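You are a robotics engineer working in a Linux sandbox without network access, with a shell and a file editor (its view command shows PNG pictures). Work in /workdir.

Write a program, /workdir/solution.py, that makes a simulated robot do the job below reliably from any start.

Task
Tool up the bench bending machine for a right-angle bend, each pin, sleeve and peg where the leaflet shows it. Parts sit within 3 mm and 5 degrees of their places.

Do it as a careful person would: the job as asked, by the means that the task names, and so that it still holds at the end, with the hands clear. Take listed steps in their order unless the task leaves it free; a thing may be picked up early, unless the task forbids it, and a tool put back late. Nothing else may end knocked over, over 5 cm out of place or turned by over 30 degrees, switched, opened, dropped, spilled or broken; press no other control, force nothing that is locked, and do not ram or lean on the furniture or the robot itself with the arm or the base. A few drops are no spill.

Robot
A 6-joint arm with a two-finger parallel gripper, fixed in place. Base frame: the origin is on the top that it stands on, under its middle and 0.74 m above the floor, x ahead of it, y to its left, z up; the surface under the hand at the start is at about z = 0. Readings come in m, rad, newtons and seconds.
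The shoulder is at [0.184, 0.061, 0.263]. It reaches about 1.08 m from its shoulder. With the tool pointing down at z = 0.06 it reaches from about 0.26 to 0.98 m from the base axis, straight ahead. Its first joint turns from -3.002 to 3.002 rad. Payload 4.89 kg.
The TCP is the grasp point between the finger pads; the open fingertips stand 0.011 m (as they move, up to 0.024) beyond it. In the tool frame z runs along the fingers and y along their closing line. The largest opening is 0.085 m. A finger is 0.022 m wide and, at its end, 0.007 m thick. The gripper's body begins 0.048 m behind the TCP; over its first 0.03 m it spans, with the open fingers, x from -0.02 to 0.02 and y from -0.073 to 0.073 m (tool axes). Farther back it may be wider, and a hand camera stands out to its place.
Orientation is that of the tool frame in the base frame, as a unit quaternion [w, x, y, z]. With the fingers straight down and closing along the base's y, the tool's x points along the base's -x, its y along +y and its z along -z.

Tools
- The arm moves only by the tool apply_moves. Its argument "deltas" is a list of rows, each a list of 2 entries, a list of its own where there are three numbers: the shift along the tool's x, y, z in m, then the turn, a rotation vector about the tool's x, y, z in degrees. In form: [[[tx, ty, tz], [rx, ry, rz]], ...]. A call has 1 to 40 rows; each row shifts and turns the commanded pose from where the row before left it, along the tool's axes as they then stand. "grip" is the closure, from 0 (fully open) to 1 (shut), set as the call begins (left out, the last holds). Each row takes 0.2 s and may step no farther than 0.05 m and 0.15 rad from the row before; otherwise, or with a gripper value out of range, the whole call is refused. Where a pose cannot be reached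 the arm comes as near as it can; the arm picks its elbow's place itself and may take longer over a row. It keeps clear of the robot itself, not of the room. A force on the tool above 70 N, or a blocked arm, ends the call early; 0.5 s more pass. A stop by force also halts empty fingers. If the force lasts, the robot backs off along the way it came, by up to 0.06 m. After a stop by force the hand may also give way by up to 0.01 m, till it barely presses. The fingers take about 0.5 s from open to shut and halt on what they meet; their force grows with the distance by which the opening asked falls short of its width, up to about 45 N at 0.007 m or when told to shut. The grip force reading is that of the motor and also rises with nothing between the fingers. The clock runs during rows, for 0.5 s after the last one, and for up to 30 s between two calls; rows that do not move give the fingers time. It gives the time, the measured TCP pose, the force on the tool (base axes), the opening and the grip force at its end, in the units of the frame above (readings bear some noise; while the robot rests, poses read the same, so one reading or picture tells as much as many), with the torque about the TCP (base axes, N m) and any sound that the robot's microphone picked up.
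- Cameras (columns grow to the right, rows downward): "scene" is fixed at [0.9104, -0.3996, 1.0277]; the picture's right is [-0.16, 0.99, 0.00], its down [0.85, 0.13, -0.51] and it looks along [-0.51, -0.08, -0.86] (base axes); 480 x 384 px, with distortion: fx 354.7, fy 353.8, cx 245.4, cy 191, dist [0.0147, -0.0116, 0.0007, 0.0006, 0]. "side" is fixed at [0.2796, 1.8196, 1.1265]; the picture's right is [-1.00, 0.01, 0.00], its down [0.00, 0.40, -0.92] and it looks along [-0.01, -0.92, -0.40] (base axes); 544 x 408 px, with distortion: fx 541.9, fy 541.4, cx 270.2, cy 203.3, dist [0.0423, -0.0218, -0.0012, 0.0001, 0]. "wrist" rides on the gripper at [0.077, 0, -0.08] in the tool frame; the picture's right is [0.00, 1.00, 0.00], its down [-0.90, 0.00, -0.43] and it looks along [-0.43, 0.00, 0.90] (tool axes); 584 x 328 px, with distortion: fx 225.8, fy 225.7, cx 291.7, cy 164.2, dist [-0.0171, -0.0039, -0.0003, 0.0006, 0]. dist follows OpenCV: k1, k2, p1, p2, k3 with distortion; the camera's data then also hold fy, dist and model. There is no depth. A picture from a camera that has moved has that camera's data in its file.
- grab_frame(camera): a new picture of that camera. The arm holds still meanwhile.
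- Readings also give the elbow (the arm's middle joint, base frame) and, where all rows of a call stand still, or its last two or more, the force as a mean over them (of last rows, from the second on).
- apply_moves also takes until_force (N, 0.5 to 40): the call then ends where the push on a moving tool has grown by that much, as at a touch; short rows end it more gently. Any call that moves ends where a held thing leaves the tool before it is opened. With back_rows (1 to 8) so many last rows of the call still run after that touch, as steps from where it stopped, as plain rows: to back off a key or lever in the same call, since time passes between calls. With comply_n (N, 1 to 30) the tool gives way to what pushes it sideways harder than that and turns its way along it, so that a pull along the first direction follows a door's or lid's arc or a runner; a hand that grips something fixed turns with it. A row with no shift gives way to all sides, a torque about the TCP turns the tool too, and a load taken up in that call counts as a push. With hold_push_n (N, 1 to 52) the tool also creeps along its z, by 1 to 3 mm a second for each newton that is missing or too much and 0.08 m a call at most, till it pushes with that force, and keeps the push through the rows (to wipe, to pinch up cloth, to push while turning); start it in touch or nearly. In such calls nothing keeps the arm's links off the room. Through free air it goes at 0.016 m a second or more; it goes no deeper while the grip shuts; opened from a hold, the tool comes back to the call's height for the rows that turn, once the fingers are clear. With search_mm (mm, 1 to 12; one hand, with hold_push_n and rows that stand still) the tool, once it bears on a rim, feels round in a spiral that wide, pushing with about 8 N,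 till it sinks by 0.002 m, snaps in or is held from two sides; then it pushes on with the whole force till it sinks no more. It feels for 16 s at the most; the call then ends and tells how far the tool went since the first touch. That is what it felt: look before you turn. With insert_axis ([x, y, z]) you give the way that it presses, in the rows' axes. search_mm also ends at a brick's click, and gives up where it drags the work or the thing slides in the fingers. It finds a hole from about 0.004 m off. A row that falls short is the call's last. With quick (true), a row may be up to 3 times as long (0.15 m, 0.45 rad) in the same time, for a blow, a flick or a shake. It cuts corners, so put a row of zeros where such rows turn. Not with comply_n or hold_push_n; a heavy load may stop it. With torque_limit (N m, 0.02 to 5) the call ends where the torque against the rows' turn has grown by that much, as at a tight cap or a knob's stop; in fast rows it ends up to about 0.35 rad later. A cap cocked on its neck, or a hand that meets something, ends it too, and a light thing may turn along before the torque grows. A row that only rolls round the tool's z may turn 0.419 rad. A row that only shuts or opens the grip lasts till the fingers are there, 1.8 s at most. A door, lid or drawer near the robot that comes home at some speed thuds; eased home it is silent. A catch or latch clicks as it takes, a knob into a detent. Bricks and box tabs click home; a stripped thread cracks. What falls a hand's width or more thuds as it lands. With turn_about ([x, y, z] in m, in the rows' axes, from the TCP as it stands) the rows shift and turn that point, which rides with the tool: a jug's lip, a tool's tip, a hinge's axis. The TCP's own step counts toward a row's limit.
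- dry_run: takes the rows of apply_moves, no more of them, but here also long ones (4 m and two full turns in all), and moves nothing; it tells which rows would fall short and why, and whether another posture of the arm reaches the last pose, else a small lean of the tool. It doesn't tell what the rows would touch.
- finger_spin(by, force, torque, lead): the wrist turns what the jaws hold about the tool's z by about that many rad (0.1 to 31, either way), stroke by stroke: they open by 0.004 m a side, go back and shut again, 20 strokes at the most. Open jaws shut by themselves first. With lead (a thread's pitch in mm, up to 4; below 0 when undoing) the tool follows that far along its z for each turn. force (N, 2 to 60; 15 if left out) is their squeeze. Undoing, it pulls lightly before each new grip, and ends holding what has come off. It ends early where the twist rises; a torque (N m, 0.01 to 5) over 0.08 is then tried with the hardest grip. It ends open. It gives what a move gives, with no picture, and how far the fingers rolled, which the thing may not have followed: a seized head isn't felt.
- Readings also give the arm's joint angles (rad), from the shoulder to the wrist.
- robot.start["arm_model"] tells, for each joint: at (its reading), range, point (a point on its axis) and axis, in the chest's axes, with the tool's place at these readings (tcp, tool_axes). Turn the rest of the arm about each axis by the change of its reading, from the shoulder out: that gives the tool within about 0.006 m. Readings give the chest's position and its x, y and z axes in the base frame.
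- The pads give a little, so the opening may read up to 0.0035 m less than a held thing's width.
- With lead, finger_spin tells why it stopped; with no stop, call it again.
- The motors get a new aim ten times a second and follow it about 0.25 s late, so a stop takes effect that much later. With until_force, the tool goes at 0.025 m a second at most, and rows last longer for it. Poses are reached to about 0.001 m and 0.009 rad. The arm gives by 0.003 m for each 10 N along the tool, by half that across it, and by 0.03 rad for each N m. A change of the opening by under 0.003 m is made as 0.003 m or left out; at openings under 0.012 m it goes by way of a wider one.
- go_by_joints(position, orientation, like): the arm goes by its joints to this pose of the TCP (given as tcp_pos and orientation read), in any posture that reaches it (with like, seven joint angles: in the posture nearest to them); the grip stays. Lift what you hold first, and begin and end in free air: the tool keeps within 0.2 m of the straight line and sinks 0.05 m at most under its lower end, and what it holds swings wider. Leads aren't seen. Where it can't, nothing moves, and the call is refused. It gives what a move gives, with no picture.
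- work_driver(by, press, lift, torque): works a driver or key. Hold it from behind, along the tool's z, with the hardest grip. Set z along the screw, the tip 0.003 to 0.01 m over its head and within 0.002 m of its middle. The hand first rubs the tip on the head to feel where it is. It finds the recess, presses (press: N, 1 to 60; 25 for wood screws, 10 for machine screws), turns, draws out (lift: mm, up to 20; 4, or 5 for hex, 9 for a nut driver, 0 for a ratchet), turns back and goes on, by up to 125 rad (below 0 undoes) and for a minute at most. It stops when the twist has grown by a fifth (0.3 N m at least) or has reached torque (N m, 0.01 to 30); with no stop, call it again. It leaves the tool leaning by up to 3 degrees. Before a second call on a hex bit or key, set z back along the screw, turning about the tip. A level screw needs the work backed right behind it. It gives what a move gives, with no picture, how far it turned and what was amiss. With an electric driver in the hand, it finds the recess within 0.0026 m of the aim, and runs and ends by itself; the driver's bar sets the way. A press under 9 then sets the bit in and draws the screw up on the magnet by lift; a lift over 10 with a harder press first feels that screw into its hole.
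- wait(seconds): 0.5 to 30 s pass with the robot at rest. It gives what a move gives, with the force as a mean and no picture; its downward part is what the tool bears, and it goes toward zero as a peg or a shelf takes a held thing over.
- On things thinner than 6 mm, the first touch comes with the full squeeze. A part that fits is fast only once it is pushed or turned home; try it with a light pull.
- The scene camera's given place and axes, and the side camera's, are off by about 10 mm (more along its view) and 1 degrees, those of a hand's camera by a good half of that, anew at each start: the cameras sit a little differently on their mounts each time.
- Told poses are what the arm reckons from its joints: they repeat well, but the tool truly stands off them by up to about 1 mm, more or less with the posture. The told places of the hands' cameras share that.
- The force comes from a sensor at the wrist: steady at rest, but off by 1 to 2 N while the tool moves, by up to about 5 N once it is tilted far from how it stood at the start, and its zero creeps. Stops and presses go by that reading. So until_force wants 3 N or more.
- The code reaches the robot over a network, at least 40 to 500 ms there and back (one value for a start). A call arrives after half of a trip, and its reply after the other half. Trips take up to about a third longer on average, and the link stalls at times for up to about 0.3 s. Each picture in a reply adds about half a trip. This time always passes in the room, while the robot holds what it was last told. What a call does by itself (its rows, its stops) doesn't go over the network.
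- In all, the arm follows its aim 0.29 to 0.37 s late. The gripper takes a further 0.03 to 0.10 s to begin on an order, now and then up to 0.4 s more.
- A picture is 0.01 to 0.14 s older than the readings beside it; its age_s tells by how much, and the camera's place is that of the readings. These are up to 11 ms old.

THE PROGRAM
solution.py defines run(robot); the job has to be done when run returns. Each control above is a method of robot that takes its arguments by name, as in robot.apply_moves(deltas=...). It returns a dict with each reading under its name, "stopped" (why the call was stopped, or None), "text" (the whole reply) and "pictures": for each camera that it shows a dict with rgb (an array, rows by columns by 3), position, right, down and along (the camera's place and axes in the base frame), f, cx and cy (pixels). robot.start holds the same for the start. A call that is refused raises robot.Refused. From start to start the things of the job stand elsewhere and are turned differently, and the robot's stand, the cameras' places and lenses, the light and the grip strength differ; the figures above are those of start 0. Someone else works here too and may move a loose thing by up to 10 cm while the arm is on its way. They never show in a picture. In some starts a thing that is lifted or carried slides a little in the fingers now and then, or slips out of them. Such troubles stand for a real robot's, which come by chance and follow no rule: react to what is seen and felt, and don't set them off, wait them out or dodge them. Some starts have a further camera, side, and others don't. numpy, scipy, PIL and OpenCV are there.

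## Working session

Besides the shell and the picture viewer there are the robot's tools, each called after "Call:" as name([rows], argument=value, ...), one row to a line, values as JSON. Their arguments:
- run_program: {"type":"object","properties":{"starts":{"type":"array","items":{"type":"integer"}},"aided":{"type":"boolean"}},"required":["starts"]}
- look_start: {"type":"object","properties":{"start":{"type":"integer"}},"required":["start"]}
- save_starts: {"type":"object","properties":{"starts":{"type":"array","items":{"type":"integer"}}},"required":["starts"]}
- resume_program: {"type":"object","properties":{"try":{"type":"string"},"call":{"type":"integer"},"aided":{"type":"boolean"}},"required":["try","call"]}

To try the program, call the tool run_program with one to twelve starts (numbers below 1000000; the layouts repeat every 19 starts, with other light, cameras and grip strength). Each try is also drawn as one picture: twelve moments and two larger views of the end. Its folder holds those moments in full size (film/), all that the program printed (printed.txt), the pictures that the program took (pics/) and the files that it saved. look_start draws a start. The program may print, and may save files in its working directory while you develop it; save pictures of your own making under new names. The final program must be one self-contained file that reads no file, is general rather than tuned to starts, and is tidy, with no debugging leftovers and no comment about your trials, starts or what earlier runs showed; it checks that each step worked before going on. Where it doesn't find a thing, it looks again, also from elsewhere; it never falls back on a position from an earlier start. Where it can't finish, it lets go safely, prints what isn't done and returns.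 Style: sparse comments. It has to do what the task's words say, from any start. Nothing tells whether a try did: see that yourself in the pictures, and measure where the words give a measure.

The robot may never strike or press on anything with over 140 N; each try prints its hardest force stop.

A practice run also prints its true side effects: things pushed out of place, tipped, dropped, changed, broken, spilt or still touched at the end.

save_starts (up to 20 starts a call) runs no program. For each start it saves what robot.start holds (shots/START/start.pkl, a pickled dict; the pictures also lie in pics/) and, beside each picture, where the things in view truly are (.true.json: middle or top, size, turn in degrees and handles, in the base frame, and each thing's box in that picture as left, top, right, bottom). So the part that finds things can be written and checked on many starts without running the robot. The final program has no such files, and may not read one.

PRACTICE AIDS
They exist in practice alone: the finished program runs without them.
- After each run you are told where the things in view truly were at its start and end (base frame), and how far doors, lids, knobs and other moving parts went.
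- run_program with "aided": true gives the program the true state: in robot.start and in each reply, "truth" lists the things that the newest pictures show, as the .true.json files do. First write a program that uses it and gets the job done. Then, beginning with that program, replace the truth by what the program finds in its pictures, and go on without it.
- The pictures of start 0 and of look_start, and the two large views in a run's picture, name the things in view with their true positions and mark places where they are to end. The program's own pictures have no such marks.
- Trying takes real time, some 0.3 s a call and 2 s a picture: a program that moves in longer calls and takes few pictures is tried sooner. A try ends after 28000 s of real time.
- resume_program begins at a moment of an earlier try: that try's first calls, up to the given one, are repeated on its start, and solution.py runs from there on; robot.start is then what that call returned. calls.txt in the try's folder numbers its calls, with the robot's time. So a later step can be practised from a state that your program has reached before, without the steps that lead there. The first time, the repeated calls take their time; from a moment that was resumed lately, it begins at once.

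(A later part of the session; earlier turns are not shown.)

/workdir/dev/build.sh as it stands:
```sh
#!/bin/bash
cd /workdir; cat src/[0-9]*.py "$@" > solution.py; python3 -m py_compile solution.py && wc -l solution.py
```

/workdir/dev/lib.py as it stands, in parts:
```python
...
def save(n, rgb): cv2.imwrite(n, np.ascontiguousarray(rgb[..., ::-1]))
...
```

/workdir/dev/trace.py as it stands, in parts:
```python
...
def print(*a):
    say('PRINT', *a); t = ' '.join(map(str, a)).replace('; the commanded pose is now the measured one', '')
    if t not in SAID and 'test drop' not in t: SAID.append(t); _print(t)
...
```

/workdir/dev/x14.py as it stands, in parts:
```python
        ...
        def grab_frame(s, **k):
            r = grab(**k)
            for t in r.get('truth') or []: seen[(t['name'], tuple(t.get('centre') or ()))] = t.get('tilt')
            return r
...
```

Call:
resume_program(try="054_start125011", call=279, aided=true)

```text
start 125011: the program ran to its end; ended at 614 s after 12 calls; force stops 0; side effects: none; picture: runs/056_start125011/film.png
truly, at the start (base frame, m): hardened pin middle [0.664, 0.126, 0.039], turned 35.0 degrees; large former middle [0.49, 0.107, 0.015], turned -164.0 degrees; hardened pin middle [0.668, 0.05, 0.01], turned 5.0 degrees; bright roller middle [0.243, -0.199, 0.015], turned 118.0 degrees; hardened pin middle [0.738, -0.191, 0.039], turned 49.0 degrees; stop sleeve middle [0.11, -0.23, 0.019], turned -59.0 degrees; angle peg middle [0.708, -0.093, 0.024], turned 82.0 degrees; pin holder middle [0.773, -0.034, 0.014], turned -172.0 degrees
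truly, at the end (base frame, m): 
True
pin in the centre of the turntable [-0.2  0.3 -0.7] 0.0
pin front right in the turntable [-0.  -0.2 -0.3] 0.0
pin in the left rail [-0.1  0.1  0.8] 0.0
stop sleeve on the pin in the left rail [1.  0.1 0.1] 0.34
bright roller on the front right pin [-0.4 -0.3 -0.6] 0.39
large former on the centre pin [ 0.   0.2 -0.4] 0.44
angle peg in the 90 degree hole [-0.5 -0.4  0.7] 0.65
```

```bash
cd /workdir && dev/build.sh && md5sum solution.py tmp/final_v7.py
```

```text
1927 solution.py
7e1a99d9f04b3c9e828473805480613d  solution.py
7e1a99d9f04b3c9e828473805480613d  tmp/final_v7.py
```

```bash
cd /workdir && cat > dev/x15.py <<'E'


def run(robot):
    robot.grab_frame(camera='scene')
E
dev/build.sh dev/x15.py; awk 'NR%10==0' runs/054_start125011/calls.txt | tr '\n' ';'
```

```text
1931 solution.py
10 21.3 s apply_moves;20 45.0 s apply_moves;30 95.6 s apply_moves;40 110.8 s apply_moves;50 126.2 s grab_frame;60 146.1 s apply_moves;70 161.3 s grab_frame;80 185.7 s apply_moves;90 200.1 s apply_moves;100 223.2 s apply_moves;110 244.4 s apply_moves;120 269.9 s apply_moves;130 293.8 s apply_moves;140 315.6 s grab_frame;150 330.9 s grab_frame;160 348.2 s apply_moves;170 367.1 s apply_moves;180 381.1 s apply_moves;190 400.6 s apply_moves;200 420.7 s apply_moves;210 442.5 s apply_moves;220 459.5 s apply_moves;230 480.4 s apply_moves;240 502.4 s apply_moves;250 523.0 s apply_moves;260 545.6 s apply_moves;270 568.5 s apply_moves;
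```

Call:
resume_program(try="054_start125011", call=270)

```text
start 125011: the program ran to its end; ended at 569 s after 1 calls; force stops 0; side effects: none; picture: runs/057_start125011/film.png
truly, at the start (base frame, m): hardened pin middle [0.664, 0.126, 0.039], turned 35.0 degrees; large former middle [0.49, 0.107, 0.015], turned -164.0 degrees; hardened pin middle [0.668, 0.05, 0.01], turned 5.0 degrees; bright roller middle [0.243, -0.199, 0.015], turned 118.0 degrees; hardened pin middle [0.738, -0.191, 0.039], turned 49.0 degrees; stop sleeve middle [0.11, -0.23, 0.019], turned -59.0 degrees; angle peg middle [0.708, -0.093, 0.024], turned 82.0 degrees; pin holder middle [0.773, -0.034, 0.014], turned -172.0 degrees
truly, at the end (base frame, m):
```

Call:
resume_program(try="054_start125011", call=205)

```text
start 125011: the program ran to its end; ended at 429 s after 1 calls; force stops 0; side effects: none; picture: runs/058_start125011/film.png
truly, at the start (base frame, m): hardened pin middle [0.664, 0.126, 0.039], turned 35.0 degrees; large former middle [0.49, 0.107, 0.015], turned -164.0 degrees; hardened pin middle [0.668, 0.05, 0.01], turned 5.0 degrees; bright roller middle [0.243, -0.199, 0.015], turned 118.0 degrees; hardened pin middle [0.738, -0.191, 0.039], turned 49.0 degrees; stop sleeve middle [0.11, -0.23, 0.019], turned -59.0 degrees; angle peg middle [0.708, -0.093, 0.024], turned 82.0 degrees; pin holder middle [0.773, -0.034, 0.014], turned -172.0 degrees
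truly, at the end (base frame, m):
```

```bash
cd /workdir && dev/build.sh && md5sum solution.py tmp/final_v7.py
```

```text
1927 solution.py
7e1a99d9f04b3c9e828473805480613d  solution.py
7e1a99d9f04b3c9e828473805480613d  tmp/final_v7.py
```

```bash
cd /workdir && python3 - <<'E'
import numpy as np, glob
from PIL import Image
D={114006:'100 -507 100 -507 105 -425 105 -425 235 -572 236 -572 14 -583',1:'259 -404 259 -403 249 -322 249 -321 403 -443 403 -443 189 -494',
2:'131 -619 131 -619 137 -537 137 -537 265 -684 265 -684 46 -695',3:'309 -514 309 -513 288 -435 288 -435 457 -533 457 -533 251 -612',
4:'176 -543 176 -543 176 -461 176 -462 314 -601 314 -601 95 -624',5:'191 -509 191 -509 191 -428 191 -428 330 -566 329 -566 111 -590',
6:'148 -527 147 -527 159 -447 159 -447 276 -604 277 -604 56 -596',7:'100 -507 101 -507 106 -425 106 -425 235 -572 235 -573 15 -583',
8:'81 -614 81 -614 96 -534 96 -533 207 -695 207 -695 -13 -679',9:'283 -519 283 -520 266 -439 266 -439 430 -547 431 -547 220 -614',
10:'183 -506 184 -506 175 -424 175 -423 326 -549 327 -549 111 -594',12:'243 -506 243 -506 236 -424 236 -424 386 -550 386 -549 170 -594',
13:'315 367 315 367 247 320 247 320 283 513 284 513 427 346',14:'169 -537 170 -537 180 -456 179 -456 300 -610 300 -611 79 -608',
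15:'183 -465 182 -465 170 -384 169 -384 328 -499 328 -499 116 -557',16:'316 -460 316 -460 303 -379 302 -379 462 -492 462 -492 250 -553',
17:'232 -423 233 -424 215 -343 215 -343 379 -450 380 -450 170 -520',18:'195 -528 195 -529 187 -447 187 -447 337 -572 337 -573 121 -616',
19:'188 -539 188 -539 187 -457 186 -457 328 -593 327 -593 109 -622'}
N=np.array([0,0,58-58j,58-58j,-138-58j,-138-58j,114j]); N=N-N.mean(); out=[]
for k,s in D.items():
    a=np.array(s.split(),float); z=a[::2]+1j*a[1::2]; z=z-z.mean(); r=(z*N.conj()).sum(); out.append(round(float(abs(z-N*r/abs(r)).max()),1))
print(len(out),out)
F=sorted(glob.glob('runs/056_start125011/pics/*wrist.png'))[-4:]; I=[Image.open(f) for f in F]; w,h=I[0].size
c=Image.new('RGB',(2*w,2*h)); [c.paste(i,(k%2*w,k//2*h)) for k,i in enumerate(I)]; c.resize((int(2.6*w),int(2.6*h))).save('tmp/end11.png')
E
cat runs/05[34]_*/printed.txt | sed 's/.*: \(it slipped\|the held thing\|the fingers\|something\)/\1/' | sort | uniq -c; grep -n "open(\|pickle\|truth\|/workdir" solution.py; md5sum solution.py
```

```text
19 [1.0, 1.1, 1.0, 0.8, 0.6, 0.7, 1.0, 0.6, 0.5, 0.9, 1.2, 0.7, 0.7, 0.7, 0.5, 0.8, 0.9, 0.8, 0.7]
      3 it slipped out of the fingers
      1 something is in the way of the fingers
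      2 the fingers missed
      5 the held thing left the tool; the commanded pose is now the measured one
7e1a99d9f04b3c9e828473805480613d  solution.py
```

View /workdir/tmp/end11.png

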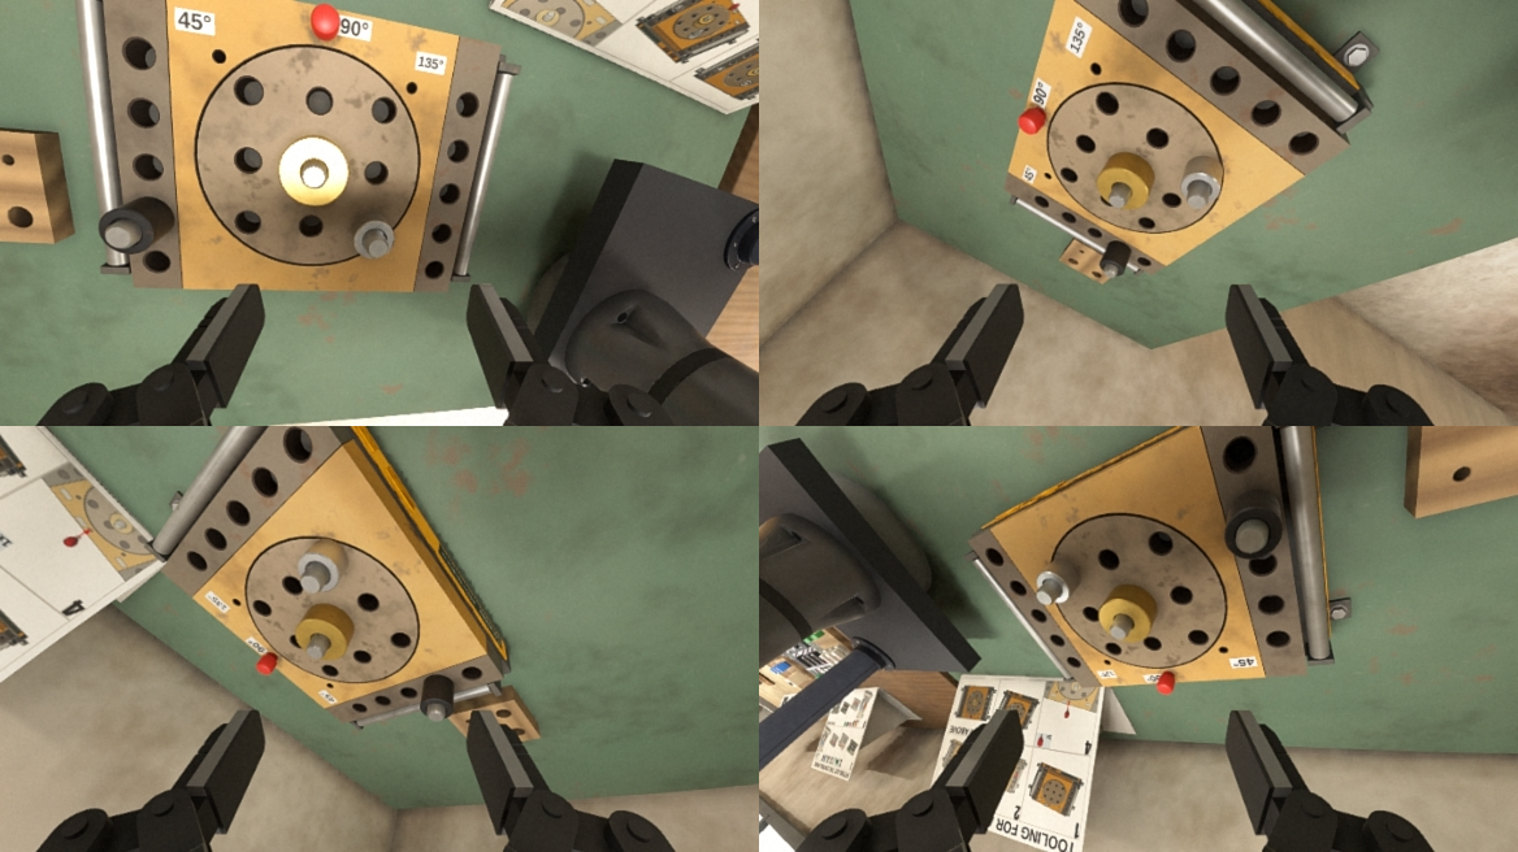

